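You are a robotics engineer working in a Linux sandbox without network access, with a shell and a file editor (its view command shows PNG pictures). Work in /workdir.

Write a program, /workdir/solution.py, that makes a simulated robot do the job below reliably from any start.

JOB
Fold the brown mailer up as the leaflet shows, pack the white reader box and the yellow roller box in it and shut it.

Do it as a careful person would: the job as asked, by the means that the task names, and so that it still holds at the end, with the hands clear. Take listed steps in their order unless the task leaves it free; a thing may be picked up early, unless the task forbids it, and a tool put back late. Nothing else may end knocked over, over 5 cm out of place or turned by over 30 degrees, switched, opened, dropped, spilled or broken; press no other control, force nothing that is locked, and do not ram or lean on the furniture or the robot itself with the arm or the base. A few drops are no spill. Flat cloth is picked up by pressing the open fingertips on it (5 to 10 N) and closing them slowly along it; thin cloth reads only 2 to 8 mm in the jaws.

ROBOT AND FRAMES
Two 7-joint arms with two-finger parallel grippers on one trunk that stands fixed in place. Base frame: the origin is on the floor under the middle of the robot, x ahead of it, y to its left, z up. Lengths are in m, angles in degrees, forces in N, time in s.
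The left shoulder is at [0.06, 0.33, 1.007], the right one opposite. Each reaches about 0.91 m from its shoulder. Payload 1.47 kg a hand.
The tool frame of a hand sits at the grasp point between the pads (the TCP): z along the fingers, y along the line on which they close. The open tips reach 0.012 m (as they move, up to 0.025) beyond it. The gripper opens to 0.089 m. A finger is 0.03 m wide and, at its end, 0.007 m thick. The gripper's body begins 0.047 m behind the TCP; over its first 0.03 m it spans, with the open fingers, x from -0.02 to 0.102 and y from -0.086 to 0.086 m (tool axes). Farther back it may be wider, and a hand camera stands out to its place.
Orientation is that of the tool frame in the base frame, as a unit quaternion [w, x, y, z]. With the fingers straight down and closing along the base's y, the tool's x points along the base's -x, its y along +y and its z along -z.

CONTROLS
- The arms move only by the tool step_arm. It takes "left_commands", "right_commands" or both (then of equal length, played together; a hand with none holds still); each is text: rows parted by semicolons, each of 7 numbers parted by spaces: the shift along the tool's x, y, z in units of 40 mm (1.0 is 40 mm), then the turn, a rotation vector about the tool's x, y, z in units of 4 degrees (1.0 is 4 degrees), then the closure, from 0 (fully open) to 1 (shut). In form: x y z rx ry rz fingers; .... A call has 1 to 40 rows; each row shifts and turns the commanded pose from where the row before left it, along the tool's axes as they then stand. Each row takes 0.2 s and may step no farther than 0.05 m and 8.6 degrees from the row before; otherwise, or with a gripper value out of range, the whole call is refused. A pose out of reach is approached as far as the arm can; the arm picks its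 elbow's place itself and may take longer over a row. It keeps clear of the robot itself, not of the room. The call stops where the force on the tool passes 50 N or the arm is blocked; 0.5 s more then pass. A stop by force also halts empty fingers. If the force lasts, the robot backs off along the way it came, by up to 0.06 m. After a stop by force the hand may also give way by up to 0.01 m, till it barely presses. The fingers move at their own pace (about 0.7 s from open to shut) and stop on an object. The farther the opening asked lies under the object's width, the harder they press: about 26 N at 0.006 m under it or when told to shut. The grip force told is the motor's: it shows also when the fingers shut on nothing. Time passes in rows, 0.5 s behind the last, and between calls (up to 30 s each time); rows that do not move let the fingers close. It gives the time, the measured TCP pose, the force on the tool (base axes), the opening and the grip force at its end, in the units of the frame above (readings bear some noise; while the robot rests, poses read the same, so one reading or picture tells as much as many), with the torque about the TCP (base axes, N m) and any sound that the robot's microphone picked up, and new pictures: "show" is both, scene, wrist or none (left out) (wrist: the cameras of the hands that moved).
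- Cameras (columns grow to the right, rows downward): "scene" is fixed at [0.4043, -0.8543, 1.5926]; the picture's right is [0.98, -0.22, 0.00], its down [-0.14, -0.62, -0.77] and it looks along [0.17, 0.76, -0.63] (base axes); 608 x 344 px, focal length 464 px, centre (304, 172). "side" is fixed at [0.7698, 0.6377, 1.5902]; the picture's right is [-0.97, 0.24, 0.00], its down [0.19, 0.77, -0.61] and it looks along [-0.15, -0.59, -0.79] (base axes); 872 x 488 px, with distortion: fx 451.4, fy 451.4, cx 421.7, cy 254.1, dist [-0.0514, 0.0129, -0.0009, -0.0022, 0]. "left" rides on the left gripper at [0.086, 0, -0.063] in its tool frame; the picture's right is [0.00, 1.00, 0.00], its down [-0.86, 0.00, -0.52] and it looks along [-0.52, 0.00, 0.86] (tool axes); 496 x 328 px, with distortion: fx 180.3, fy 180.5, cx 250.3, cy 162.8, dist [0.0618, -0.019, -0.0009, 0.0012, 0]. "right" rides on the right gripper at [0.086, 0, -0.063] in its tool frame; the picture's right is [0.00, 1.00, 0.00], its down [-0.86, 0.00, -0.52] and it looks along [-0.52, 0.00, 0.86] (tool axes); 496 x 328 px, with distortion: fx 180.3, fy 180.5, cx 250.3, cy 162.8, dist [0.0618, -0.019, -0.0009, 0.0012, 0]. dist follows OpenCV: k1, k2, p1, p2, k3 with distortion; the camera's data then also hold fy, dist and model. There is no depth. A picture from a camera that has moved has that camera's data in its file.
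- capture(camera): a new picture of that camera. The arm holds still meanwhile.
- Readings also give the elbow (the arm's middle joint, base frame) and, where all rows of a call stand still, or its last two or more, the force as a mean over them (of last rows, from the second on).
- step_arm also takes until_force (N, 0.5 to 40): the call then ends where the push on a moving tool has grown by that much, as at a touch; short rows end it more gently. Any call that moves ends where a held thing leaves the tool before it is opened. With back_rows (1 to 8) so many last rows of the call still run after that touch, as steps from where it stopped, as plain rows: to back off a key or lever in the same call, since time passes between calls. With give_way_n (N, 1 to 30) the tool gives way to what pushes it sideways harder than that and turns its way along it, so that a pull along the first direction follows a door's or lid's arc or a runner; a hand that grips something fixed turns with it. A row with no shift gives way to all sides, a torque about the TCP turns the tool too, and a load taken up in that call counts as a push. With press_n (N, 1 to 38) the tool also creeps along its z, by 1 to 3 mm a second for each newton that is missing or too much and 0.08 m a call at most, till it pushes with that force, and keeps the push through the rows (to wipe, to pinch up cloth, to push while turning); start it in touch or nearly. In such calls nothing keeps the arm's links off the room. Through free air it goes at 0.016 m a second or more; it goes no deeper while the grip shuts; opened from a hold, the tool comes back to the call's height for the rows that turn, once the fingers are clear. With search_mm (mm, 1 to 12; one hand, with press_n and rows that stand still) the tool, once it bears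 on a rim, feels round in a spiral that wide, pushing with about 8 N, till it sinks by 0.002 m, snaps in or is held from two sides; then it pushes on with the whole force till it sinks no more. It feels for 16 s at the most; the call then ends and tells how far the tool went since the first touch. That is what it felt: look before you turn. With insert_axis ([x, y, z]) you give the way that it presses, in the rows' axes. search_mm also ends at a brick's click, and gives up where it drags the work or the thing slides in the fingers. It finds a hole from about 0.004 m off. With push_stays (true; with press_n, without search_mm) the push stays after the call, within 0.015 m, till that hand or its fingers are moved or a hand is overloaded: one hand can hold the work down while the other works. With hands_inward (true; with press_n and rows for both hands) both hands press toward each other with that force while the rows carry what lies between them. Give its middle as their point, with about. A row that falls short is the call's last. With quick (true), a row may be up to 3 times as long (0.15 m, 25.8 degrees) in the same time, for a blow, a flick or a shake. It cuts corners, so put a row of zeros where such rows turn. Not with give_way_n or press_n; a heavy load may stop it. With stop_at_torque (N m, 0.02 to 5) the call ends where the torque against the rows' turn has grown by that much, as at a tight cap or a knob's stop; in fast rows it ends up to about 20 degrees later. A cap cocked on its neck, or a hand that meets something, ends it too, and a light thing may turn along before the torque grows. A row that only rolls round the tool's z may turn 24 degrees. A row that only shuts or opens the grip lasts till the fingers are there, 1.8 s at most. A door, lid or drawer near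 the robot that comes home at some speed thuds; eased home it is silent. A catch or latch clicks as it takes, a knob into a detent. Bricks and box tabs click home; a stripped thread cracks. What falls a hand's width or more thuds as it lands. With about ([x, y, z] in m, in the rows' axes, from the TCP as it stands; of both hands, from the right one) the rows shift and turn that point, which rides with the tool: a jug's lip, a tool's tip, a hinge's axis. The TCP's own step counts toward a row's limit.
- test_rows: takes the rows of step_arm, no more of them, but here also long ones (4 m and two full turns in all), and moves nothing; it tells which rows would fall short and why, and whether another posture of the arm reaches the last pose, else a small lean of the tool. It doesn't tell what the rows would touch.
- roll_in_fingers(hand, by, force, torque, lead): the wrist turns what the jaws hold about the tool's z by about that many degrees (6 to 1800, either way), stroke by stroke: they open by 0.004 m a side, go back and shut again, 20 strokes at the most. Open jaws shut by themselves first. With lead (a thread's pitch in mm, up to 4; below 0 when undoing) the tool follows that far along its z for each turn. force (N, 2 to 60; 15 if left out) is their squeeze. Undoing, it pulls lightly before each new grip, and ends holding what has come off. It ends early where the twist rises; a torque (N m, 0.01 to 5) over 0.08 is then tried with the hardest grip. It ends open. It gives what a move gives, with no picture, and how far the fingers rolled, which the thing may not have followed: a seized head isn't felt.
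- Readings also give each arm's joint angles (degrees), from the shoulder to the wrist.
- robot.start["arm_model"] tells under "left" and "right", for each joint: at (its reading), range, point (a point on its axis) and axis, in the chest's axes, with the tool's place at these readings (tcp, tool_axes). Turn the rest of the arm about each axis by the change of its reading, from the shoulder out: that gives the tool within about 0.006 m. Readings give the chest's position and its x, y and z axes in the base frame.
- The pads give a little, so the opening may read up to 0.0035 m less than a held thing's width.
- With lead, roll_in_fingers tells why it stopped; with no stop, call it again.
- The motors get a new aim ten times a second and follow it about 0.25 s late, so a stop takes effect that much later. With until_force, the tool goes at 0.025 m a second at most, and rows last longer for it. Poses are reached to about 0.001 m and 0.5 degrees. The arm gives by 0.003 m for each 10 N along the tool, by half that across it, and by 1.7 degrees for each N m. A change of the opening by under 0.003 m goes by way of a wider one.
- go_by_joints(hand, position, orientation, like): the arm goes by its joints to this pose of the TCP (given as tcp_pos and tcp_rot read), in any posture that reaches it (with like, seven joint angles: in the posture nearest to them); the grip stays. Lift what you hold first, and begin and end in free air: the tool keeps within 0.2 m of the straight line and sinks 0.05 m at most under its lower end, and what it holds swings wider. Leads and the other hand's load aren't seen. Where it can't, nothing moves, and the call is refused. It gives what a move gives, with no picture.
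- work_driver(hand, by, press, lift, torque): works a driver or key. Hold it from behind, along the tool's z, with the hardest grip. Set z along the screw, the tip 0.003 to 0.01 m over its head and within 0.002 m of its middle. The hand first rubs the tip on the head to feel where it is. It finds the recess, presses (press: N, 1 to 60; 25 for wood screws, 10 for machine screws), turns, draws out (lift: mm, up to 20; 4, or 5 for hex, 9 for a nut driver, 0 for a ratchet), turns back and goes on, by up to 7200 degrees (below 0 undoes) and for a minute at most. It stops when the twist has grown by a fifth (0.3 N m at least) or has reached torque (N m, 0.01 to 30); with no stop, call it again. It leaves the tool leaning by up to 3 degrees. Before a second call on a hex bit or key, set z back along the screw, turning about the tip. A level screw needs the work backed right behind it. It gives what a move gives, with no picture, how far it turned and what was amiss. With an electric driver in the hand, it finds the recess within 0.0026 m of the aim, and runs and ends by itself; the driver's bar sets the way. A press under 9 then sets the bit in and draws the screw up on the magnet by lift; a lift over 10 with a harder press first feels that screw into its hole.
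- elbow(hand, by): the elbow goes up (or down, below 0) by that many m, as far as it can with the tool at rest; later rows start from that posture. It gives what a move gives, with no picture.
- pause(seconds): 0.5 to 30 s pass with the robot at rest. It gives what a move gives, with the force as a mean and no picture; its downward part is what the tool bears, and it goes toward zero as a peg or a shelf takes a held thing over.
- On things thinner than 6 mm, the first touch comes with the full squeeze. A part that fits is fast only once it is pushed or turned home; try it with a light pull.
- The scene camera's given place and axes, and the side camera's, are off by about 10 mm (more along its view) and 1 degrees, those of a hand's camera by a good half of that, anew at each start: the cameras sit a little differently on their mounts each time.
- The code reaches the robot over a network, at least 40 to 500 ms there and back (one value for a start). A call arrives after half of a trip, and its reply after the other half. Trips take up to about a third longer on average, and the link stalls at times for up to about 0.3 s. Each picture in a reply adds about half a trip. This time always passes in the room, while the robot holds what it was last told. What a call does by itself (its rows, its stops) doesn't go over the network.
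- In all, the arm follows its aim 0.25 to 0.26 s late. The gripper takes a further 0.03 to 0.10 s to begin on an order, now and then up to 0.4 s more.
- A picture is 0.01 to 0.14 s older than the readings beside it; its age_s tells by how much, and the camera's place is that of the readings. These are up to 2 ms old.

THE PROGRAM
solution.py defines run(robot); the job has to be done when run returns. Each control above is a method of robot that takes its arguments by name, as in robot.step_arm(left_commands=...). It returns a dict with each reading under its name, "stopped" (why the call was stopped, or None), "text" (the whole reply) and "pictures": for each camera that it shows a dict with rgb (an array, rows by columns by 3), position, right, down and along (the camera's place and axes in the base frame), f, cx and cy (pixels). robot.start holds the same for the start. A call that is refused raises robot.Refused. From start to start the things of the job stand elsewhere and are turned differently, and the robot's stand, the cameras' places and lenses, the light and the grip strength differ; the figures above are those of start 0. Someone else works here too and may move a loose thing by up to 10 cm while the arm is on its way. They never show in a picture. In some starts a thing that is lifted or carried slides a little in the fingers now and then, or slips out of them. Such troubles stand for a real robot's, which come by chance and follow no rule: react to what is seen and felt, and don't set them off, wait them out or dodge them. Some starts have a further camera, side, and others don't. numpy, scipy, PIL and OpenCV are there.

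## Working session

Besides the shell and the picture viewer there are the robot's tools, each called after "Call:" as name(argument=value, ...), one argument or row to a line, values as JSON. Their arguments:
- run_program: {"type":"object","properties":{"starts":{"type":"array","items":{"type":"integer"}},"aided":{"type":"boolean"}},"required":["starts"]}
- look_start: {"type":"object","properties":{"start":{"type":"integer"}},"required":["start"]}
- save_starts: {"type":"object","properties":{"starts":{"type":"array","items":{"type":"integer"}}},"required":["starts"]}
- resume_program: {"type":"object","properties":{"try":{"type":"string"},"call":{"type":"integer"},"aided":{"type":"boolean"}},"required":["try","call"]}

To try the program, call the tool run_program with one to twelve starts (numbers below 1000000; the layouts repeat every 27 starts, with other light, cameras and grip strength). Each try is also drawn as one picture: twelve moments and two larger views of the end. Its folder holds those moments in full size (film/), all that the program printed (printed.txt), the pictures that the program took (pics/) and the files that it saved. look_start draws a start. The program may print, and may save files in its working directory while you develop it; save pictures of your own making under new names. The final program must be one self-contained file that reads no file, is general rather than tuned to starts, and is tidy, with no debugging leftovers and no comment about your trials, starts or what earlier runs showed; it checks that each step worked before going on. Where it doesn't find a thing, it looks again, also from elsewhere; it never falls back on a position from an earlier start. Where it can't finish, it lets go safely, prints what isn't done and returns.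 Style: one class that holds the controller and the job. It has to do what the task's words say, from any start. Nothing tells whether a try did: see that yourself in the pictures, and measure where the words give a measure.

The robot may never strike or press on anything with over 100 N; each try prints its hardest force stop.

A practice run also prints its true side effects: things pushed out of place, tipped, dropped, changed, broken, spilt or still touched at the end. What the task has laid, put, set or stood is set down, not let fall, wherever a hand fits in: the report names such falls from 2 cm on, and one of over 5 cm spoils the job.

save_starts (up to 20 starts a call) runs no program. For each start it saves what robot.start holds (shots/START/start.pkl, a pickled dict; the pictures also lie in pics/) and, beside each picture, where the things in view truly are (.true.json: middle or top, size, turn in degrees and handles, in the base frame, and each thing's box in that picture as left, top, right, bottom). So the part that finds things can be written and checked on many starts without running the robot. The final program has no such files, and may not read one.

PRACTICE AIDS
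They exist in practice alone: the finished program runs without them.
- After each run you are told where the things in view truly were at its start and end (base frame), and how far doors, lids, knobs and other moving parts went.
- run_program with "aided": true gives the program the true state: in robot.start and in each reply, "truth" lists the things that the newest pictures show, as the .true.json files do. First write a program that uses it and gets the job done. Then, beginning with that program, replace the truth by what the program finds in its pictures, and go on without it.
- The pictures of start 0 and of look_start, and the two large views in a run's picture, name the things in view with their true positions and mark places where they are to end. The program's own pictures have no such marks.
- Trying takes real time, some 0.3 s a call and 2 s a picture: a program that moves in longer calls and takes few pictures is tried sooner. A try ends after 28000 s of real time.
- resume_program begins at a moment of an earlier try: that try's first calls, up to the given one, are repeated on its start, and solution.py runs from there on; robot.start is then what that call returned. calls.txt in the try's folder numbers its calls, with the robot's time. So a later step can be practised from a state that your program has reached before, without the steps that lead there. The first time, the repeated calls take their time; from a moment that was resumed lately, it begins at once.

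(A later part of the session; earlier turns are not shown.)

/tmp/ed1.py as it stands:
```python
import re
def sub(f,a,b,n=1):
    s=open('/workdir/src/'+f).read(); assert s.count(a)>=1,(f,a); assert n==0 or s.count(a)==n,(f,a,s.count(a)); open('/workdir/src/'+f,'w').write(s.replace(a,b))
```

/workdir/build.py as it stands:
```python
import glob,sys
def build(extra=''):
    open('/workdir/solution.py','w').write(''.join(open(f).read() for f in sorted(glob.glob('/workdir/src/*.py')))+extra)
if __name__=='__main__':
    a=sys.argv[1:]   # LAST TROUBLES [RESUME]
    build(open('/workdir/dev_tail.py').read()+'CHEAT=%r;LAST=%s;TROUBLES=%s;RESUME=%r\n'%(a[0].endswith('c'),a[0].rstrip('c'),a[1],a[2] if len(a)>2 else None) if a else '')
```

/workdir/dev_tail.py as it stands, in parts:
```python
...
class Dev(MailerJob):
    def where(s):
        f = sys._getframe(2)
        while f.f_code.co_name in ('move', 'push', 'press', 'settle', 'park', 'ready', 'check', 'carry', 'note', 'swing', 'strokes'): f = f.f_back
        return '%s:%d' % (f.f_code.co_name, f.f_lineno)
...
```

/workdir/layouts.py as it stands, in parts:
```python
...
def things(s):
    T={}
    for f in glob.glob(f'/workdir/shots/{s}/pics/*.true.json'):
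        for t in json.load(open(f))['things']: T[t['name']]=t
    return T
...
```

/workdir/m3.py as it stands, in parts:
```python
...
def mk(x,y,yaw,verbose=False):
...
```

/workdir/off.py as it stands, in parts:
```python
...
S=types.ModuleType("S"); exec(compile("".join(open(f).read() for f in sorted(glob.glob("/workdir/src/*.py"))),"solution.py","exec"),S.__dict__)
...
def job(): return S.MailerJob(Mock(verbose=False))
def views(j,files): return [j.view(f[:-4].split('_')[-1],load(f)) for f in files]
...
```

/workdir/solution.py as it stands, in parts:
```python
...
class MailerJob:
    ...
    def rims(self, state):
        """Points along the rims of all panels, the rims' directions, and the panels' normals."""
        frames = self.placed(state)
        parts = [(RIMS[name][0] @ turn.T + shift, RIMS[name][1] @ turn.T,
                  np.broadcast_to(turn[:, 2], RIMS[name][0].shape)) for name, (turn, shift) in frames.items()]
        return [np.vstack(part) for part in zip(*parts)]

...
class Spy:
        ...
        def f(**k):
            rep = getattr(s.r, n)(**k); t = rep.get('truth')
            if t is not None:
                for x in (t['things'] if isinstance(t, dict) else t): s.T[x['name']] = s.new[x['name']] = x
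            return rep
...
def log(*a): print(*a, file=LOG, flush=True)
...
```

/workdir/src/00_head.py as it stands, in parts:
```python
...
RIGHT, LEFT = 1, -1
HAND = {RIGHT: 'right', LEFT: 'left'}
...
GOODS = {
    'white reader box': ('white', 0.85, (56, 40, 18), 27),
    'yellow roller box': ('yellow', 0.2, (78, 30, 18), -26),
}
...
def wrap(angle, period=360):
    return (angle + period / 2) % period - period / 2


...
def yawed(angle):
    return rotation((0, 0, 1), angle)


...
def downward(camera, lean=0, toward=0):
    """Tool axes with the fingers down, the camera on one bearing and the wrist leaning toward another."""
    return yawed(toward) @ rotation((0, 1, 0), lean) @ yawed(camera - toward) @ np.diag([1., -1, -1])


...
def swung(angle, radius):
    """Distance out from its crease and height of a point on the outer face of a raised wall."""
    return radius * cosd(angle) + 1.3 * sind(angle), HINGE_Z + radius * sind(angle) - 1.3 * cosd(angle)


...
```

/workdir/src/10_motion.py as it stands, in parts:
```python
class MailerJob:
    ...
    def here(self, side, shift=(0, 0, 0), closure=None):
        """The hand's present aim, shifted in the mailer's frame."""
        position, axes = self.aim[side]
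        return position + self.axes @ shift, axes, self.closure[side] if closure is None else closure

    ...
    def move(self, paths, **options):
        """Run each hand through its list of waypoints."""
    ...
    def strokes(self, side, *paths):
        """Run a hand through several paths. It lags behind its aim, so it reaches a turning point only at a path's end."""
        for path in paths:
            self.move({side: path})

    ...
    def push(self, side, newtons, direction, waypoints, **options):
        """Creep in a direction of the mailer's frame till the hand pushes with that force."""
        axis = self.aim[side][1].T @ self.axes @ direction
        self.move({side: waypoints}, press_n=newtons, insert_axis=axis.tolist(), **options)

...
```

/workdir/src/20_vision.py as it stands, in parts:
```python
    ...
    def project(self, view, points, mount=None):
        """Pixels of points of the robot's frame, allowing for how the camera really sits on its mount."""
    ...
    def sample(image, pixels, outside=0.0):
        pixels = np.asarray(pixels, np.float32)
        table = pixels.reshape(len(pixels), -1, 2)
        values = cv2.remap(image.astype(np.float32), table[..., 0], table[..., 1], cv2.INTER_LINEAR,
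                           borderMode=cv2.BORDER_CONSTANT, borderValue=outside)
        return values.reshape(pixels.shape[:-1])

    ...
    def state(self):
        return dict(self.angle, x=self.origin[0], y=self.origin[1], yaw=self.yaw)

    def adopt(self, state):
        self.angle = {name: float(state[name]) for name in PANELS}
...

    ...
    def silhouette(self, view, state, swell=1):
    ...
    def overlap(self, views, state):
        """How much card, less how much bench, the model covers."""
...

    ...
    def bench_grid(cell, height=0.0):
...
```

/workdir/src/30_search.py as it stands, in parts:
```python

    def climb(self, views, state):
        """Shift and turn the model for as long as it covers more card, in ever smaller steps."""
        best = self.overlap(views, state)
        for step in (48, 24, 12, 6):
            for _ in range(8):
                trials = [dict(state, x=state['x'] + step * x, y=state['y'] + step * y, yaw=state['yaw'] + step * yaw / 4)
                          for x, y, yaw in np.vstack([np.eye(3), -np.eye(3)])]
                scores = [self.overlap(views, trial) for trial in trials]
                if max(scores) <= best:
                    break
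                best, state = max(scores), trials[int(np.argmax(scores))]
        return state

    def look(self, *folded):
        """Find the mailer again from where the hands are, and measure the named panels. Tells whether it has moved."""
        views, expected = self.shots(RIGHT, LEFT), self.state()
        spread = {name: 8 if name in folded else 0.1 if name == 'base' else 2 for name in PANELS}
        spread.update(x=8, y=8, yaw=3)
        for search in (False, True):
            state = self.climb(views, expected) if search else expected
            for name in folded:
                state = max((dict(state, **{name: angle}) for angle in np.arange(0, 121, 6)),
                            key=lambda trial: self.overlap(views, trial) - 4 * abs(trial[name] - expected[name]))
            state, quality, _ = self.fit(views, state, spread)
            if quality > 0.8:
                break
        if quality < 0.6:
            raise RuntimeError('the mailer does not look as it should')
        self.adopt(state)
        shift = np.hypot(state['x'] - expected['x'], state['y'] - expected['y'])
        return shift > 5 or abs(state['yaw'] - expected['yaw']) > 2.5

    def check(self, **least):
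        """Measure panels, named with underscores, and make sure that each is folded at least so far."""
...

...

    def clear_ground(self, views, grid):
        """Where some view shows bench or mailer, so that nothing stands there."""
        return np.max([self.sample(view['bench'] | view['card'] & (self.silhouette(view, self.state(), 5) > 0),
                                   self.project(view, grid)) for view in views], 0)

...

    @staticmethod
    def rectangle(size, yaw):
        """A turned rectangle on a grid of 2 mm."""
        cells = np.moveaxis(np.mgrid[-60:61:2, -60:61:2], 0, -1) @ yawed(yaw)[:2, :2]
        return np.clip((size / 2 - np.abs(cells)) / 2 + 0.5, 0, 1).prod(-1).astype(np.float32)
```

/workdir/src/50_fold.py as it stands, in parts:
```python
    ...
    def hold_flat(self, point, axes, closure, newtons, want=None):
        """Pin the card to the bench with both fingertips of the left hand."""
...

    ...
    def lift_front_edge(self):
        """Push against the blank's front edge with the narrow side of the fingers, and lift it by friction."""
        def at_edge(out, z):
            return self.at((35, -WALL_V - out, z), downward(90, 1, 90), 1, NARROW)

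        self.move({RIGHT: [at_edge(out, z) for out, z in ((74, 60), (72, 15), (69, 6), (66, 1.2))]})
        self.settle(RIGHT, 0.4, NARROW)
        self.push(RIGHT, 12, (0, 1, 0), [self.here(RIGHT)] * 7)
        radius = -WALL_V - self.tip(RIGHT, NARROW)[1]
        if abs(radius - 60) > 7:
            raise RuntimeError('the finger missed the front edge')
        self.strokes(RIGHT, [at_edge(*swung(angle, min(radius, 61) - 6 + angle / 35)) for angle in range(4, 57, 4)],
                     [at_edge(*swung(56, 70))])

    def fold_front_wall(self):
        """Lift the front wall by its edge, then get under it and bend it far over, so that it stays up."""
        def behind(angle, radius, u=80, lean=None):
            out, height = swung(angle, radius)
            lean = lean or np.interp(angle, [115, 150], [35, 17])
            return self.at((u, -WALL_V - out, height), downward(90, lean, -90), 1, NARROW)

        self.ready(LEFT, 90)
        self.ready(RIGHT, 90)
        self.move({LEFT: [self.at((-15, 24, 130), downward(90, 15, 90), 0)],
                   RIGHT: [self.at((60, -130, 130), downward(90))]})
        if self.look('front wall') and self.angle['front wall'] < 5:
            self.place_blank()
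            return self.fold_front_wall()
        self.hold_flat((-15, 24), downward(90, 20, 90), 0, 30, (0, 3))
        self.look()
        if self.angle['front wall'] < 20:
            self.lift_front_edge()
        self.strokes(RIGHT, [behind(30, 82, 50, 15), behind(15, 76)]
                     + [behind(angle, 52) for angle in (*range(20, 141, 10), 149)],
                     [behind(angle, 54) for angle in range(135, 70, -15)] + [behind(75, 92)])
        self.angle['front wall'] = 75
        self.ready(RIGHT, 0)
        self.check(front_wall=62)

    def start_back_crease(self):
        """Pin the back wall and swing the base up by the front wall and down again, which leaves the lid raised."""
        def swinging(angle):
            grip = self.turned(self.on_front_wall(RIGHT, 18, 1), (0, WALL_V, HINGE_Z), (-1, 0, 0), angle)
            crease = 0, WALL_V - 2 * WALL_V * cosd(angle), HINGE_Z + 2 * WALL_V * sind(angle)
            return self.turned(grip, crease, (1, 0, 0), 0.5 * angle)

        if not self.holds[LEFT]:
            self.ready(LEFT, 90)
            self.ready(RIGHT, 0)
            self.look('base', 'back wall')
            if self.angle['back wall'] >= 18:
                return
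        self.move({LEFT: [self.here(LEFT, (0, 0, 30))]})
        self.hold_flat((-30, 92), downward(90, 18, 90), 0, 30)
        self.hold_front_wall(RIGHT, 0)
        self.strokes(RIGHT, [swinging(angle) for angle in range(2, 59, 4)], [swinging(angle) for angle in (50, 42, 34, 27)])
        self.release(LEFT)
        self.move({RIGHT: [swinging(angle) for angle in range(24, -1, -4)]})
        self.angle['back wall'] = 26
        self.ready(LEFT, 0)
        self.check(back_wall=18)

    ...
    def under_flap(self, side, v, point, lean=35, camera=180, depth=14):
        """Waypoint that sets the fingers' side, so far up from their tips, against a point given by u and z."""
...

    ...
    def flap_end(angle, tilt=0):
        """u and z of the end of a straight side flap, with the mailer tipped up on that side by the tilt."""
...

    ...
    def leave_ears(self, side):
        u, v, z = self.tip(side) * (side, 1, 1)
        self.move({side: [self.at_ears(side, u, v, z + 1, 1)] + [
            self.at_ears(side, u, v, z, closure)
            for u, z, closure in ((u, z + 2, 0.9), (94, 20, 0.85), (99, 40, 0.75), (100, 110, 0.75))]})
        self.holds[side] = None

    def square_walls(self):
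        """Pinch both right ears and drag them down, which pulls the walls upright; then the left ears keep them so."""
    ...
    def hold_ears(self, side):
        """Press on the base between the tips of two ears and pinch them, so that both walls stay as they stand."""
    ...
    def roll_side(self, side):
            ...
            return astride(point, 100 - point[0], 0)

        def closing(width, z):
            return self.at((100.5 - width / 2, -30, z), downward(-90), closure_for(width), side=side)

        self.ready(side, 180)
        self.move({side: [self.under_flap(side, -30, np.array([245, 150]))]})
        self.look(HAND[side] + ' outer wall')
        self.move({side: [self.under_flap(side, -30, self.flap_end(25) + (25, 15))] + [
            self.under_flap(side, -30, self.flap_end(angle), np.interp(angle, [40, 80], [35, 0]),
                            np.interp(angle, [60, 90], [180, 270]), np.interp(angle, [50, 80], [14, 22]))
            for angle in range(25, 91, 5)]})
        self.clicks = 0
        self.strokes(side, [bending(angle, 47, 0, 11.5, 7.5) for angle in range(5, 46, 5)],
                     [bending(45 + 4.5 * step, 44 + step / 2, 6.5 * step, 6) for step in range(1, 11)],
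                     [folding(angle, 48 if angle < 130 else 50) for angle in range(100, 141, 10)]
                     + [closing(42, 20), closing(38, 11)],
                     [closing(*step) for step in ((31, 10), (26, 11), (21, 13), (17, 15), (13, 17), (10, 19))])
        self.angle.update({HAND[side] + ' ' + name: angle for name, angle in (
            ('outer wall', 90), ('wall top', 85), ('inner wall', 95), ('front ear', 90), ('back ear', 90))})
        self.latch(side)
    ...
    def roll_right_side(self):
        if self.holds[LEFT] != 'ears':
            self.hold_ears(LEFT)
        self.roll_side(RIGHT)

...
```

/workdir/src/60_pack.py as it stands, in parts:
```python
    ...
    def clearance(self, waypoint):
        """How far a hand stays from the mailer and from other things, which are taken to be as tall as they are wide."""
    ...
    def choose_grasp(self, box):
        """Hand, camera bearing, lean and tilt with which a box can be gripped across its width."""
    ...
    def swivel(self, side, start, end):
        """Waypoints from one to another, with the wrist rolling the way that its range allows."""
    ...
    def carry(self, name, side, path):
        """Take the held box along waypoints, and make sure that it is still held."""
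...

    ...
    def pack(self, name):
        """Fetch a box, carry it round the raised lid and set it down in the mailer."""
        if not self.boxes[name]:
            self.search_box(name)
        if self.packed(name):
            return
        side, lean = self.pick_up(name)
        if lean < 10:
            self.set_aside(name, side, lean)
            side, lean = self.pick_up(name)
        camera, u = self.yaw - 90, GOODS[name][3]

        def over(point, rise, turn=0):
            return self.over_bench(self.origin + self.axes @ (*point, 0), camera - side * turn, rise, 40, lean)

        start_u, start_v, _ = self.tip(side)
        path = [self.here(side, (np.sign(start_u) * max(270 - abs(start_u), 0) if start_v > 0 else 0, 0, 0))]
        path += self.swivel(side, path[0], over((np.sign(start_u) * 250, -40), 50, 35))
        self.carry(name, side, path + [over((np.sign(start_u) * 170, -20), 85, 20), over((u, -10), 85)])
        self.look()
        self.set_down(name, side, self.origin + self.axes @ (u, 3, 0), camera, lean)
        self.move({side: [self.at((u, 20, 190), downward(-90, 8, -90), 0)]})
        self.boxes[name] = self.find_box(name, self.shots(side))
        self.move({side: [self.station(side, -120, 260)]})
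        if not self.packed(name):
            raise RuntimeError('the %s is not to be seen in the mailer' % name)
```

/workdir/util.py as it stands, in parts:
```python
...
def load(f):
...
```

```bash
cd /workdir; cat > /tmp/e1.py <<'EOF'
exec(open('/tmp/ed1.py').read())
sub('50_fold.py', """        self.push(RIGHT, 12, (0, 1, 0), [self.here(RIGHT)] * 7)""", """        self.push(RIGHT, 15, (0, 1, 0), [self.here(RIGHT)] * 7)""")
sub('50_fold.py', """        self.strokes(RIGHT, [at_edge(*swung(angle, min(radius, 61) - 6 + angle / 35)) for angle in range(4, 57, 4)],
                     [at_edge(*swung(56, 70))])
""", """        self.strokes(RIGHT, [at_edge(*swung(angle, min(radius, 61) - 9 + angle / 14))
                             for angle in (*range(3, 25, 3), *range(28, 57, 4))], [at_edge(*swung(56, 70))])
        self.move({RIGHT: [at_edge(90, 90)]})
""")
sub('50_fold.py', """        self.hold_flat((-15, 24), downward(90, 20, 90), 0, 30, (0, 3))
        self.look()
        if self.angle['front wall'] < 20:
            self.lift_front_edge()
""", """        self.hold_flat((-15, 24), downward(90, 20, 90), 0, 38, (0, 6))
        self.look()
        for _ in range(4):
            if self.angle['front wall'] >= 16:
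                break
            self.lift_front_edge()
            self.look('front wall')
        else:
            raise RuntimeError('the finger keeps slipping off the front edge')
""")
sub('50_fold.py', "self.angle['back wall'] >= 18:", "self.angle['back wall'] >= 14:")
sub('50_fold.py', "self.check(back_wall=18)", "self.check(back_wall=14)")
sub('50_fold.py', """((u, z + 2, 0.9), (94, 20, 0.85), (99, 40, 0.75), (100, 110, 0.75))]})""",
 """((u, z + 2, 0.91), (93, 20, 0.91), (93, 35, 0.91), (93, 50, 0.91), (96, 62, 0.8),
                                  (100, 110, 0.75))]})""")
sub('50_fold.py', """        self.move({side: [self.under_flap(side, -30, self.flap_end(25) + (25, 15))] + [
            self.under_flap(side, -30, self.flap_end(angle), np.interp(angle, [40, 80], [35, 0]),
                            np.interp(angle, [60, 90], [180, 270]), np.interp(angle, [50, 80], [14, 22]))
            for angle in range(25, 91, 5)]})
""", """        start = int(np.clip(self.angle[HAND[side] + ' outer wall'] - 7, 10, 30)) // 5 * 5
        self.strokes(side, [self.under_flap(side, -30, self.flap_end(start) + gap) for gap in ((25, 25), (14, 4))], [
            self.under_flap(side, -30, self.flap_end(angle), np.interp(angle, [40, 80], [35, 0]),
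                            np.interp(angle, [60, 90], [180, 270]), np.interp(angle, [10, 25, 50, 80], [8, 14, 14, 22]))
            for angle in range(start, 91, 5)])
""")
sub('50_fold.py', """        if self.holds[LEFT] != 'ears':
            self.hold_ears(LEFT)
""", """        if self.holds[LEFT] != 'ears':
            self.square_walls()
""")
EOF
python /tmp/e1.py; cat off.py; ls runs/044_start5/pics | head -60; python lg.py 044_start5 0 100 look
```

```text
import sys,glob,time,pickle; sys.path.insert(0,'/workdir')
import types,numpy as np, cv2
S=types.ModuleType("S"); exec(compile("".join(open(f).read() for f in sorted(glob.glob("/workdir/src/*.py"))),"solution.py","exec"),S.__dict__)
from util import load
from layouts import things
from mock import Mock
np.set_printoptions(suppress=True,precision=2,linewidth=200)
def job(): return S.MailerJob(Mock(verbose=False))
def views(j,files): return [j.view(f[:-4].split('_')[-1],load(f)) for f in files]
def draw(j,v,st,k=2):
    im=cv2.resize(v['rgb'][...,::-1],None,fx=k,fy=k,interpolation=cv2.INTER_CUBIC)
    P=j.project(v,j.rims(st)[0])
    for p in P: cv2.circle(im,tuple(np.int32((p+.5)*k)),0,(0,0,255),-1)
    r=j.match_outline(v,st,2)
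    if r is not None:
        for p,w in zip(r[3],r[4]): cv2.circle(im,tuple(np.int32((p+.5)*k)),1,(0,255,0),-1)
    return im
000_left.json
000_left.png
000_right.json
000_right.png
000_scene.json
000_scene.png
000_side.json
000_side.png
004_right.json
004_right.png
005_left.json
005_left.png
007_right.json
007_right.png
008_left.json
008_left.png
011_right.json
011_right.png
012_left.json
012_left.png
015_right.json
015_right.png
016_left.json
016_left.png
021_left.json
021_left.png
038_right.json
038_right.png
039_left.json
039_left.png
041_right.json
041_right.png
042_left.json
042_left.png
045_right.json
045_right.png
046_left.json
046_left.png
048_right.json
048_right.png
049_left.json
049_left.png
054_right.json
054_right.png
055_left.json
055_left.png
062_right.json
062_right.png
063_left.json
063_left.png
072_right.json
072_right.png
073_left.json
073_left.png
076_right.json
076_right.png
077_left.json
077_left.png
079_right.json
079_right.png
== STAGE 0 place the blank 0.0 
 BOX white reader box {'middle': ([ 676., -212., 749.]), 'yaw': 100, 'size': (56, 40, 18), 'score': (1.9252377)} [0.675, -0.211, 0.749] -83.0 
 BOX yellow roller box {'middle': ([656., 250., 749.]), 'yaw': 125, 'size': (78, 30, 18), 'score': (1.6641743)} [0.659, 0.252, 0.749] 127.0 
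 ROUTE 300.0 [505.4 69.7 131.8] [460. 70. 266.] 60 
 GRASP (-1, 125, 12, 0) 
 BOX yellow roller box {'middle': ([666., 242., 749.]), 'yaw': 125, 'size': (78, 30, 18), 'score': (1.7911375)} [0.659, 0.252, 0.749] 127.0 
 !! stopped in row 3 (left hand): the held thing left the tool; the commanded pose is now the measured one 
== TROUBLE RuntimeError('the yellow roller box has slipped from the fingers') 
 BOX white reader box {'middle': ([ 676., -212., 749.]), 'yaw': 95, 'size': (56, 40, 18), 'score': (1.9501746)} [0.675, -0.211, 0.749] -83.0 
 BOX yellow roller box {'middle': ([658., 252., 749.]), 'yaw': 125, 'size': (78, 30, 18), 'score': (1.6675035)} [0.659, 0.251, 0.749] 125.0 
 ROUTE 300.0 [505.4 69.7 131.8] [390. 10. 270.] 70 
 LOOK slide:751 q0.95 err [0. 0.3] -0.1 at 505 70 131.9 tilt 0 
```

```bash
cd /workdir; cat > /tmp/b1.py <<'EOF'
from off import *
j=job()
b,e,r,st,mount=pickle.load(open('runs/044_start5/route.pkl','rb'))
j.mount=mount; j.adopt(st)
v=views(j,['runs/044_start5/pics/021_left.png'])[0]
def corners(m,yaw,size):
    c=np.array([[x,y,z] for x in (-.5,.5) for y in (-.5,.5) for z in (-.5,.5)])*size
    return m+c@S.yawed(yaw).T
im=cv2.resize(v['rgb'][...,::-1],None,fx=3,fy=3,interpolation=cv2.INTER_CUBIC)
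im2=cv2.resize(np.dstack([v['bench'],v['yellow'],v['card']]).astype(np.uint8)*255,None,fx=3,fy=3,interpolation=cv2.INTER_NEAREST)
for m,yaw,col in (((659,252,749),127,(0,255,0)),((666,242,749),125,(0,0,255))):
    P=(j.project(v,corners(np.array(m),yaw,(78,30,18)))+.5)*3
    for i in (im,im2): cv2.polylines(i,[cv2.convexHull(np.int32(P))],True,col,1)
cv2.imwrite('v/a.png',np.hstack([im[200:800,450:1050],im2[200:800,450:1050]]))
EOF
PYTHONPATH=$PYTHONPATH:/workdir python /tmp/b1.py
```

```text
(no output)
```

View /workdir/v/a.png

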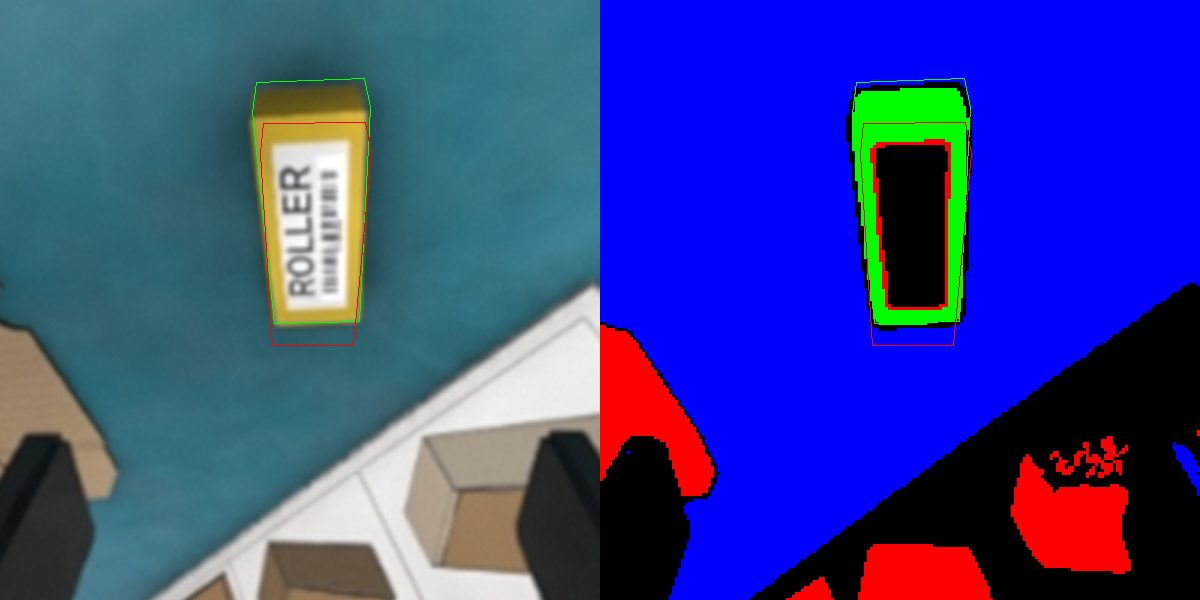

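```bash
cd /workdir; cat > /tmp/e1.py <<'EOF'
exec(open('/tmp/ed1.py').read())
s=open('/workdir/src/30_search.py').read()
a=s.index('    def clear_ground('); b=s.index('    @staticmethod\n    def rectangle')
s=s[:a]+'''    def bare(self, view):
        """Pixels that show the bench or the mailer."""
        return view['bench'] | view['card'] & (self.silhouette(view, self.state(), 5) > 0)

    def clear_ground(self, views, grid):
        """Where some view shows bench or mailer, so that nothing stands there."""
        return np.max([self.sample(self.bare(view), self.project(view, grid)) for view in views], 0)

    def find_box(self, name, views):
        """Middle, yaw and size, as it lies, of one of the things to pack, or None."""
        colour, share, (length, width, height), _ = GOODS[name]
        best, box = 1.5, None
        for size, handicap in (((length, width, height), 0), ((length, height, width), 0.1)):
            grid = self.bench_grid(2, size[2] / 2)
            clear = self.clear_ground(views, grid)
            own, seen = np.sum([[self.sample(mask, self.project(view, grid)) for mask in (view[colour], ~view['dark'])]
                                for view in views], 0)
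            own /= np.maximum(seen, 0.5)
            for yaw in range(0, 180, 5):
                core, near, far = (self.rectangle(np.array(size[:2]) + margin, yaw) for margin in (0, 4, 20))
                core, ring = core / core.sum(), (far - near) / (far - near).sum()
                score = cv2.filter2D(clear, -1, ring - core) + np.minimum(cv2.filter2D(own, -1, core) / share, 1)
                cell = np.unravel_index(score.argmax(), score.shape)
                if score[cell] - handicap > best:
                    best, box = score[cell] - handicap, dict(middle=grid[cell], yaw=yaw, size=size)
        self.score = best
        return box and self.fit_box(views, colour, box)

    def fit_box(self, views, colour, box):
        """Shift and turn a box till its silhouettes cover the most of its colour and the least of the ground."""
        corners = (np.mgrid[:2, :2, :2].reshape(3, -1).T - 0.5) * box['size']
        evidence = [np.where(view[colour], 1, np.where(self.bare(view), -1, 0.5 * view['white'])) for view in views]

        def cover(pose):
            total = 0
            for view, weights in zip(views, evidence):
                pixels = self.project(view, (*pose[:2], box['middle'][2]) + corners @ yawed(pose[2]).T)
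                mask = np.zeros(weights.shape, np.uint8)
                cv2.fillConvexPoly(mask, cv2.convexHull(np.int32(pixels * 8)), 1, shift=3)
                total += weights[mask > 0].sum()
            return total

        x, y, yaw = self.ascend(cover, np.array([*box['middle'][:2], box['yaw']]), (4, 2, 1), 1)
        return dict(box, middle=np.array([x, y, box['middle'][2]]), yaw=yaw)

'''+s[b:]
a=s.index('    def climb('); b=s.index('    def look(')
s=s[:a]+'''    @staticmethod
    def ascend(merit, pose, steps, turning):
        """Shift and turn a pose (x, y and yaw) for as long as its merit grows, in ever smaller steps."""
        best = merit(pose)
        for step in steps:
            for _ in range(8):
                trials = pose + step * np.vstack([np.eye(3), -np.eye(3)]) * (1, 1, turning)
                merits = [merit(trial) for trial in trials]
                if max(merits) <= best:
                    break
                best, pose = max(merits), trials[int(np.argmax(merits))]
        return pose

    def climb(self, views, state):
        """The state with the place at which the model covers the most card."""
        def moved(pose):
            return dict(state, x=pose[0], y=pose[1], yaw=pose[2])

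        start = np.array([state['x'], state['y'], state['yaw']])
        return moved(self.ascend(lambda pose: self.overlap(views, moved(pose)), start, (48, 24, 12, 6), 0.25))

'''+s[b:]
open('/workdir/src/30_search.py','w').write(s)
EOF
python /tmp/e1.py; ls runs | tail -40 | tr '\n' ' '; cat > /tmp/b2.py <<'EOF'
from off import *
import os,re
for d in sorted(glob.glob('runs/04[2-6]_*')):
    if not os.path.exists(d+'/route.pkl'): continue
    j=job(); s=int(d.split('start')[1])
    b,e,r,st,mount=pickle.load(open(d+'/route.pkl','rb')); j.mount=mount; j.adopt(st)
    fs=sorted(f for f in glob.glob(d+'/pics/*.png') if not '000_' in f)
    V=views(j,fs[:8]); T=things(s)
    for n in S.GOODS:
        t=T[n]; t0=time.time(); b=j.find_box(n,V); dt=time.time()-t0
        out='%s %s %.2f err %s %.0f  (%.1fs) |'%(d[5:],n[:5],j.score,(b['middle']-np.array(t['centre'])*1000)[:2],S.wrap(b['yaw']-t['yaw'],180),dt)
        for v in V:
            b=j.find_box(n,[v])
            out+=' -' if b is None else ' %.1f:%.0f'%(j.score,np.linalg.norm((b['middle']-np.array(t['centre'])*1000)[:2]))
        print(out)
EOF
PYTHONPATH=$PYTHONPATH:/workdir python /tmp/b2.py
```

```text
018_start25 019_start25 020_start25 021_start25 022_start25 023_start25 024_start25 025_start25 026_start25 027_start25 028_start25 029_start25 030_start25 031_start25 032_start25 033_start25 034_start25 035_start25 036_start25 037_start25 038_start25 039_start25 040_start25 041_start25 042_start1 042_start13 042_start2 042_start5 043_start1 043_start13 043_start2 043_start5 044_start13 044_start2 044_start20 044_start25 044_start5 045_start13 045_start20 046_start13 
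Still running in the background as job /tmp/bash_jobs.1000/fab7fae308a4 (pid 3187).
```

```bash
cat /tmp/bash_jobs.1000/fab7fae308a4/stdout | tail -n +1 | cut -c1-200 | tail -30; cat /tmp/bash_jobs.1000/fab7fae308a4/stderr
```

```text
018_start25 019_start25 020_start25 021_start25 022_start25 023_start25 024_start25 025_start25 026_start25 027_start25 028_start25 029_start25 030_start25 031_start25 032_start25 033_start25 034_star
043_start1 yello 1.90 err [1. 0.] 1  (3.9s) | 1.7:1 1.7:1 - 1.7:0 1.6:1 1.7:1 1.6:167 1.7:1
043_start13 white 1.92 err [0. 0.] 0  (4.0s) | 1.8:1 1.7:2 1.8:1 - 1.8:0 - - 1.5:8
043_start13 yello 1.74 err [-2.  1.] 1  (4.5s) | 1.6:2 1.6:1 - 1.6:2 - 1.6:2 - -
043_start2 white 1.92 err [0. 1.] -3  (4.4s) | 1.8:2 1.7:4 1.8:1 - - - 1.6:1 1.6:2
043_start2 yello 1.71 err [1. 0.] 1  (3.9s) | 1.7:12 1.6:3 - 1.7:1 - - 1.6:4 -
043_start5 white 1.94 err [1. 0.] -1  (3.6s) | 1.7:6 1.7:5 1.9:2 - - - 1.7:1 1.7:1
043_start5 yello 1.66 err [-1. -1.] 0  (3.6s) | 1.6:1 1.5:1 - 1.6:2 - 1.5:2 1.6:18 -
044_start13 white 1.91 err [0. 0.] 0  (3.9s) | 1.8:1 1.7:2 1.8:1 - 1.8:0 - - 1.5:12
044_start13 yello 1.73 err [-1.  0.] 1  (3.4s) | 1.6:1 1.6:1 - 1.6:2 - 1.6:2 1.5:15 -
044_start2 white 1.93 err [0. 1.] -2  (4.1s) | 1.8:1 1.7:4 1.9:1 - - - 1.6:1 1.6:1
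044_start2 yello 1.71 err [1. 0.] 0  (3.3s) | 1.7:3 1.6:2 - 1.6:2 - - 1.6:4 -
044_start20 white 1.91 err [1. 0.] -1  (3.2s) | 1.8:3 1.7:2 1.9:3 - 1.9:1 - - 1.5:551
044_start20 yello 1.63 err [ 0. -1.] 0  (5.7s) | 1.6:1 1.6:1 - 1.6:1 - - - -
044_start25 white 1.95 err [ 1. -2.] -1  (4.3s) | 1.8:3 1.6:7 1.9:3 - 1.7:2 - - 1.6:8
044_start25 yello 1.63 err [ 0. -1.] 0  (4.7s) | 1.5:0 1.5:0 - 1.6:1 - - 1.6:0 -
044_start5 white 1.92 err [1. 1.] 0  (3.9s) | 1.7:1 1.7:9 1.9:1 - - - 1.7:3 1.7:2
044_start5 yello 1.65 err [-1. -1.] 1  (4.2s) | 1.6:2 1.6:0 - 1.6:0 - 1.5:2 1.6:2 -
045_start13 white 1.91 err [ 0. -1.] 0  (4.1s) | 1.8:1 1.7:1 1.8:1 - 1.8:0 - - 1.5:407
045_start13 yello 1.74 err [-2.  1.] 0  (4.3s) | 1.6:1 1.6:1 - 1.6:2 - 1.6:2 - -
045_start20 white 1.91 err [ 1. -1.] -1  (3.5s) | 1.8:3 1.7:4 1.9:1 - 1.9:1 - - 1.5:550
045_start20 yello 1.63 err [ 0. -1.] 0  (3.7s) | 1.6:2 1.6:1 - 1.6:1 - - - -
046_start13 white 1.92 err [0. 0.] 0  (5.5s) | 1.8:1 1.7:3 1.8:1 - 1.8:0 - - 1.5:399
046_start13 yello 1.74 err [-1.  0.] 1  (4.0s) | 1.6:102 1.6:1 - 1.6:2 - 1.6:2 1.5:16 -
```

```bash
cd /workdir; cat mock.py; cat /tmp/t2.py; cat layouts.py
```

```text
"""kinematic stand-in for the robot: reports hand-hand / hand-table clearance, reach and joint limits per call"""
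import numpy as np, pickle, sys, traceback
from scipy.spatial.transform import Rotation as Rot
from scipy.spatial import cKDTree
from kin import Arm
def boxpts(x,y,z,d=7):
    g=[np.linspace(a,b,max(2,int(np.ceil((b-a)/d))+1)) for a,b in(x,y,z)]
    P=np.stack(np.meshgrid(*g,indexing='ij'),-1); m=np.zeros(P.shape[:3],bool)
    m[[0,-1]]=1;m[:,[0,-1]]=1;m[:,:,[0,-1]]=1
    return P[m]
BODY=np.vstack([boxpts((-29,29),(-52,52),(-80,-45)),boxpts((-37,37),(-50,50),(-150,-80)),boxpts((-58,-33),(-18,18),(-112,-77)),
  boxpts((72,108),(-14,14),(-95,-60)),boxpts((37,58),(-5,5),(-122,-103)),boxpts((58,80),(-5,5),(-107,-88))])
def tipz(g):
    y=0.0889*(1-g)/2-0.0090
    return np.sqrt(0.055**2-y*y)-0.04204+0.012
def hand(g):
    w=44.45*(1-g); t=tipz(g)*1000; P=[BODY]
    for s in(1,-1):
        for B in (boxpts((-15,15),(w,w+4.6),(t-7.5,t),4),boxpts((-15,15),(w,w+11.5),(t-41,t-7.5),5),boxpts((-11,11),(w+4,w+22),(t-52,t-41)),boxpts((-9,9),(w+10,53+.77*w),(t-66-.2*w,t-52-.2*w))):
            P.append(B*[1,s,1])
    return np.vstack(P)/1000
def seg(a,b,r): n=int(np.linalg.norm(b-a)/.012)+2; return np.c_[np.linspace(a,b,n),np.full(n,r)]
def links(arm,q):
    p,R,P,A=arm.fk(q); z=R[:,2]
    A=A.copy(); A[4]*=-np.sign(A[4]@(P[3]-P[5])); side=P[5]+A[5]*.075*arm.sg
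    return np.vstack([seg(p-.16*z,p-.25*z,.039),seg(p-.245*z,P[5],.041),seg(P[5],side,.040),seg(side,side-A[4]*.08,.032),seg(side-A[4]*.08,P[5]-A[4]*.18,.038),seg(P[5]-A[4]*.17,P[5]-A[4]*.34,.047),seg(P[5]-A[4]*.34,P[3],.055),seg(P[3],P[0],.06)])
class Refused(Exception): pass
class Mock:
    Refused=Refused
    def __init__(s,start=25,verbose=True):
        s.start=pickle.load(open(f'/workdir/shots/{start}/start.pkl','rb')); st=s.start; s.verbose=verbose
        s.arm={h:Arm(st['arm_model'][h],np.array(st['chest position'])) for h in('left','right')}
        for h,a in s.arm.items(): a.sg=-1 if h=='right' else 1
        s.q={h:np.radians(st[h+'_joint angles']) for h in s.arm}; s.g={h:0. for h in s.arm}; s.t=0; s.n=0
        s.cmd={h:s.arm[h].fk(s.q[h])[:2] for h in s.arm}; s.log=[]; s.obst=None
    def reply(s):
        r=dict(stopped=None,text='',clock=round(s.t,1),pictures={})
        for h in s.arm:
            p,R=s.cmd[h]; q=Rot.from_matrix(R).as_quat()
            r.update({h+'_tcp_pos':list(p),h+'_tcp_rot':[q[3],*q[:3]],h+'_force':[0,0,0],h+'_moment':[0,0,0],h+'_opening':.0889*(1-s.g[h]),h+'_grip_force':0,h+'_joint angles':list(np.round(np.degrees(s.q[h]),1))})
        return r
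    def clear(s):
        H={h:hand(s.g[h])@s.cmd[h][1].T+s.cmd[h][0] for h in s.arm}; L={h:links(s.arm[h],s.q[h]) for h in s.arm}
        T={h:cKDTree(H[h]) for h in H}
        d=T['left'].query(H['right'],distance_upper_bound=.1)[0].min()
        dl=min((T[a].query(L[b][:,:3])[0]-L[b][:,3]).min() for a,b in(('left','right'),('right','left')))
        dl=min(dl,(np.linalg.norm(L['left'][:,None,:3]-L['right'][None,:,:3],axis=2)-L['left'][:,None,3]-L['right'][None,:,3]).min())
        n=len(BODY)
        return [min(d,.099)*1000,dl*1000]+[(min(H[h][:n,2].min(),(L[h][:,2]-L[h][:,3]).min())-.74)*1000 for h in H]+[(min(H[h][:,0].min(),(L[h][:30,0]-L[h][:30,3]).min()))*1000 for h in H]
    def note(s,what,cl,err):
        s.n+=1; cl=np.min(cl,0); st=[f for f in traceback.extract_stack() if f.filename.endswith(('steps.py','solution.py')) and f.name not in('move','play','run','hold','call','push','press','swing')]
        where='%s:%d'%(st[-1].name,st[-1].lineno) if st else ''
        s.log.append((where,cl,err,{h:np.degrees(s.q[h]) for h in s.q}))
        if s.verbose: print('%3d %-16s t%5.0f hands %3.0f arms %4.0f bodyz %4.0f %4.0f minx %4.0f %4.0f'%(s.n,where,s.t,*cl),'IKERR %.0f'%(err*1000) if err>.001 else '',*[np.round(np.degrees(s.q[h])).astype(int) for h in what])
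    def step_arm(s,**kw):
        rows={h:np.array([[float(x) for x in r.split()] for r in kw[h+'_commands'].split(';')]) for h in s.arm if kw.get(h+'_commands')}
        n=len(next(iter(rows.values()))); cl=[]; err=0
        for i in range(n):
            for h,r in rows.items():
                p,R=s.cmd[h]; assert np.linalg.norm(r[i,:3])<=1.2501 and np.linalg.norm(r[i,3:6])*4<=(24.01 if abs(r[i,:5]).max()<1e-4 else 8.601),r[i]
                s.cmd[h]=(p+R@r[i,:3]*.04,R@Rot.from_rotvec(np.radians(r[i,3:6]*4)).as_matrix()); s.g[h]=r[i,6]
                s.q[h],e=s.arm[h].ik(*s.cmd[h],s.q[h],pref=s.q[h][2]*.8,it=25); err=max(err,e)
            if i%2==1 or i==n-1: cl.append(s.clear())
        s.t+=.2*n+.9; s.note(rows,cl,err); return s.reply()
    def go_by_joints(s,hand,position,orientation,like):
        o=orientation; s.cmd[hand]=(np.array(position),Rot.from_quat([*o[1:],o[0]]).as_matrix())
        s.q[hand],e=s.arm[hand].ik(*s.cmd[hand],np.radians(like)); s.t+=4; s.note([hand],[s.clear()],e); return s.reply()
    def capture(s,camera): return s.reply()
    def pause(s,seconds): return s.reply()
import sys; sys.path.insert(0,'/workdir')
from m3 import *
for s in range(27):
    j,r=mk(450,0,-90); T=things(s); o=[]
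    j.angle.update({n:90 for n in S.PANELS if 'wall' in n or 'ear' in n}); j.angle['lid']=3
    for n in S.GOODS:
        b=j.boxes[n]=dict(middle=np.array(T[n]['centre'])*1000,yaw=T[n]['yaw']%180,size=S.GOODS[n][2])
        j.find_box=lambda n,v:j.boxes[n]; j.shots=lambda *a:0; j.opening=lambda s:b['size'][1]
        r.log.clear()
        try:
            g=j.choose_grasp(b); j.pack(n)
            e=max(r.log,key=lambda l:l[2]); c=min(r.log,key=lambda l:min(l[1][:2]))
            o.append((g[0],int(S.wrap(g[1])),*g[2:],'IK%.0f@%s'%(e[2]*1000,e[0]) if e[2]>.001 else '','C%.0f@%s'%(min(c[1][:2]),c[0]) if min(c[1][:2])<10 else ''))
        except RuntimeError as e: o.append(str(e))
    print(s,o)
import json,glob,numpy as np,cv2
EDGE={**{s:.30 for s in (5,6,8,13,15,20,21,22,23,24)},**{s:.345 for s in (1,3,4,7,9,10,12,14,16,18,25)},**{s:.395 for s in (0,2,11,17,19)},26:.44}
half=[(0,-116.7),(122,-114),(147,-99),(147,-59.5),(159,-57.5),(224.5,-51),(227,-41),(227,41),(224.5,51),(159,57.5),(147,59.5),(147,99),(122,114),(95,117),(86.6,121),(110,131),(128,149),(138,167),(138,203),(86.6,221),(82,227),(82,259),(75,275),(60,281),(0,281)]
OUT=np.array(half+[(-u,v) for u,v in half[::-1]])/1000
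def things(s):
    T={}
    for f in glob.glob(f'/workdir/shots/{s}/pics/*.true.json'):
        for t in json.load(open(f))['things']: T[t['name']]=t
    return T
def R2(a): a=np.radians(a); return np.array([[np.cos(a),-np.sin(a)],[np.sin(a),np.cos(a)]])
if __name__=='__main__':
    tiles=[]
    for s in range(27):
        T=things(s); im=np.full((230,330,3),255,np.uint8)
        px=lambda P:np.int32(np.c_[165-(P[:,1]-.03)*330,225-(P[:,0]-.18)*310])
        m=T['brown mailer']; e=EDGE[s]
        cv2.fillPoly(im,[px(np.array([[e,-1],[e,1],[2,1],[2,-1]]))],(230,230,190))
        cv2.line(im,*map(tuple,px(np.array([[e+.43,-1],[e+.43,1]]))),(0,0,0))
        cv2.fillPoly(im,[px(OUT@R2(m['yaw']).T+m['centre'][:2])],(90,150,200))
        for n,t in T.items():
            if 'size' in t and 'mailer' not in n:
                b=np.array([[1,1],[1,-1],[-1,-1],[-1,1]])*np.array(t['size'][:2])/2
                col=(0,220,255) if 'yellow' in n else (255,255,255) if 'white' in n else (90,90,90)
                cv2.fillPoly(im,[px(b@R2(t['yaw']).T+t['centre'][:2])],col); cv2.polylines(im,[px(b@R2(t['yaw']).T+t['centre'][:2])],1,(0,0,0))
        cv2.putText(im,'%d (%.2f,%.2f) %d'%(s,*m['centre'][:2],m['yaw']),(3,14),0,.5,(0,0,255)); im[:,-1]=0; im[-1]=0
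        tiles.append(im)
    tiles+=[tiles[0]*0]
    cv2.imwrite('v/a.png',np.vstack([np.hstack(tiles[i:i+4]) for i in range(0,28,4)]))
```

```bash
cd /workdir; cat > /tmp/e1.py <<'EOF'
exec(open('/tmp/ed1.py').read())
sub('30_search.py', "        self.score = best\n", "")
sub('60_pack.py', """        path = [self.here(side, (np.sign(start_u) * max(270 - abs(start_u), 0) if start_v > 0 else 0, 0, 0))]
        path += self.swivel(side, path[0], over((np.sign(start_u) * 250, -40), 50, 35))
        self.carry(name, side, path + [over((np.sign(start_u) * 170, -20), 85, 20), over((u, -10), 85)])
""", """        way = np.sign(start_u)
        path = [self.here(side, (way * max(310 - abs(start_u), 0) if start_v > -100 else 0, 0, 0))]
        path += self.swivel(side, path[0], over((way * 310, -40), 50, 35))
        self.carry(name, side, path + [over((way * 170, -20), 85, 20), over((u, -10), 85)])
""")
EOF
python /tmp/e1.py; cat > /tmp/t2.py <<'EOF'
import sys; sys.path.insert(0,'/workdir')
from m3 import *
for s in range(0,27,2):
    j,r=mk(450,0,-90); T=things(s); o=[]
    j.angle.update({n:90 for n in S.PANELS if 'wall' in n or 'ear' in n}); j.angle['lid']=3
    for n in S.GOODS:
        b=j.boxes[n]=dict(middle=np.array(T[n]['centre'])*1000,yaw=T[n]['yaw']%180,size=S.GOODS[n][2])
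        j.find_box=lambda n,v:j.boxes[n]; j.shots=lambda *a:0; j.opening=lambda s:b['size'][1]
        r.log.clear(); cl=[]; oc=r.clear
        P=j.rims(j.state())[0]
        def clear():
            import traceback
            w=[f for f in traceback.extract_stack() if f.filename.endswith('solution.py') and f.name in('pack','pick_up','set_down','set_aside')]
            d=min(j.clearance((r.cmd[h][0]*1000,r.cmd[h][1])) for h in r.cmd); cl.append((round(d),'%s:%d'%(w[-1].name,w[-1].lineno) if w else ''))
            return [99]*6
        r.clear=clear
        try:
            g=j.choose_grasp(b); j.pack(n)
            e=max(r.log,key=lambda l:l[2])
            o.append((g[0],int(S.wrap(g[1])),*g[2:],'IK%.0f@%s'%(e[2]*1000,e[0]) if e[2]>.001 else '',min(c for c in cl if 'set_down' not in c[1])))
        except RuntimeError as e: o.append(str(e))
    print(s,o)
EOF
timeout 500 python /tmp/t2.py; python build.py 99c 2
```

```text
0 [(1, -141, 12, 0, '', (23, 'pack:1336')), (-1, -85, 12, 12, '', (23, 'pack:1336'))]
2 [(1, -153, 12, 0, '', (23, 'pack:1336')), (-1, -137, 12, 0, '', (23, 'pack:1336'))]
4 [(1, -118, 12, 0, '', (23, 'pack:1336')), (-1, 137, 12, 0, '', (23, 'pack:1336'))]
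6 [(1, 162, 12, 0, '', (23, 'pack:1336')), (-1, 123, 12, 0, '', (23, 'pack:1336'))]
8 [(1, -151, 12, 0, '', (23, 'pack:1336')), (-1, 117, 12, 0, '', (23, 'pack:1336'))]
10 [(1, 122, 12, 0, '', (23, 'pack:1336')), (-1, 0, 12, 0, '', (23, 'pack:1336'))]
12 [(1, 161, 12, 0, '', (23, 'pack:1336')), (-1, -92, 12, 0, '', (23, 'pack:1336'))]
14 [(1, -141, 12, 0, '', (23, 'pack:1336')), (-1, -120, 12, 0, '', (23, 'pack:1336'))]
16 [(1, -155, 12, 0, '', (23, 'pack:1336')), (-1, -100, 12, 0, '', (23, 'pack:1336'))]
18 [(1, -103, 12, 0, '', (23, 'pack:1336')), (-1, -169, 12, 0, '', (23, 'pack:1336'))]
20 [(1, -154, 12, 0, '', (23, 'pack:1336')), (-1, 6, 12, 0, '', (23, 'pack:1336'))]
22 [(1, -125, 12, 0, '', (23, 'pack:1336')), (-1, 8, 12, 0, '', (23, 'pack:1336'))]
24 [(1, 5, 12, 0, '', (23, 'pack:1336')), (-1, -141, 12, 0, '', (23, 'pack:1336'))]
26 [(1, -141, 12, 0, '', (23, 'pack:1336')), (-1, -91, 12, 12, '', (23, 'pack:1336'))]
```

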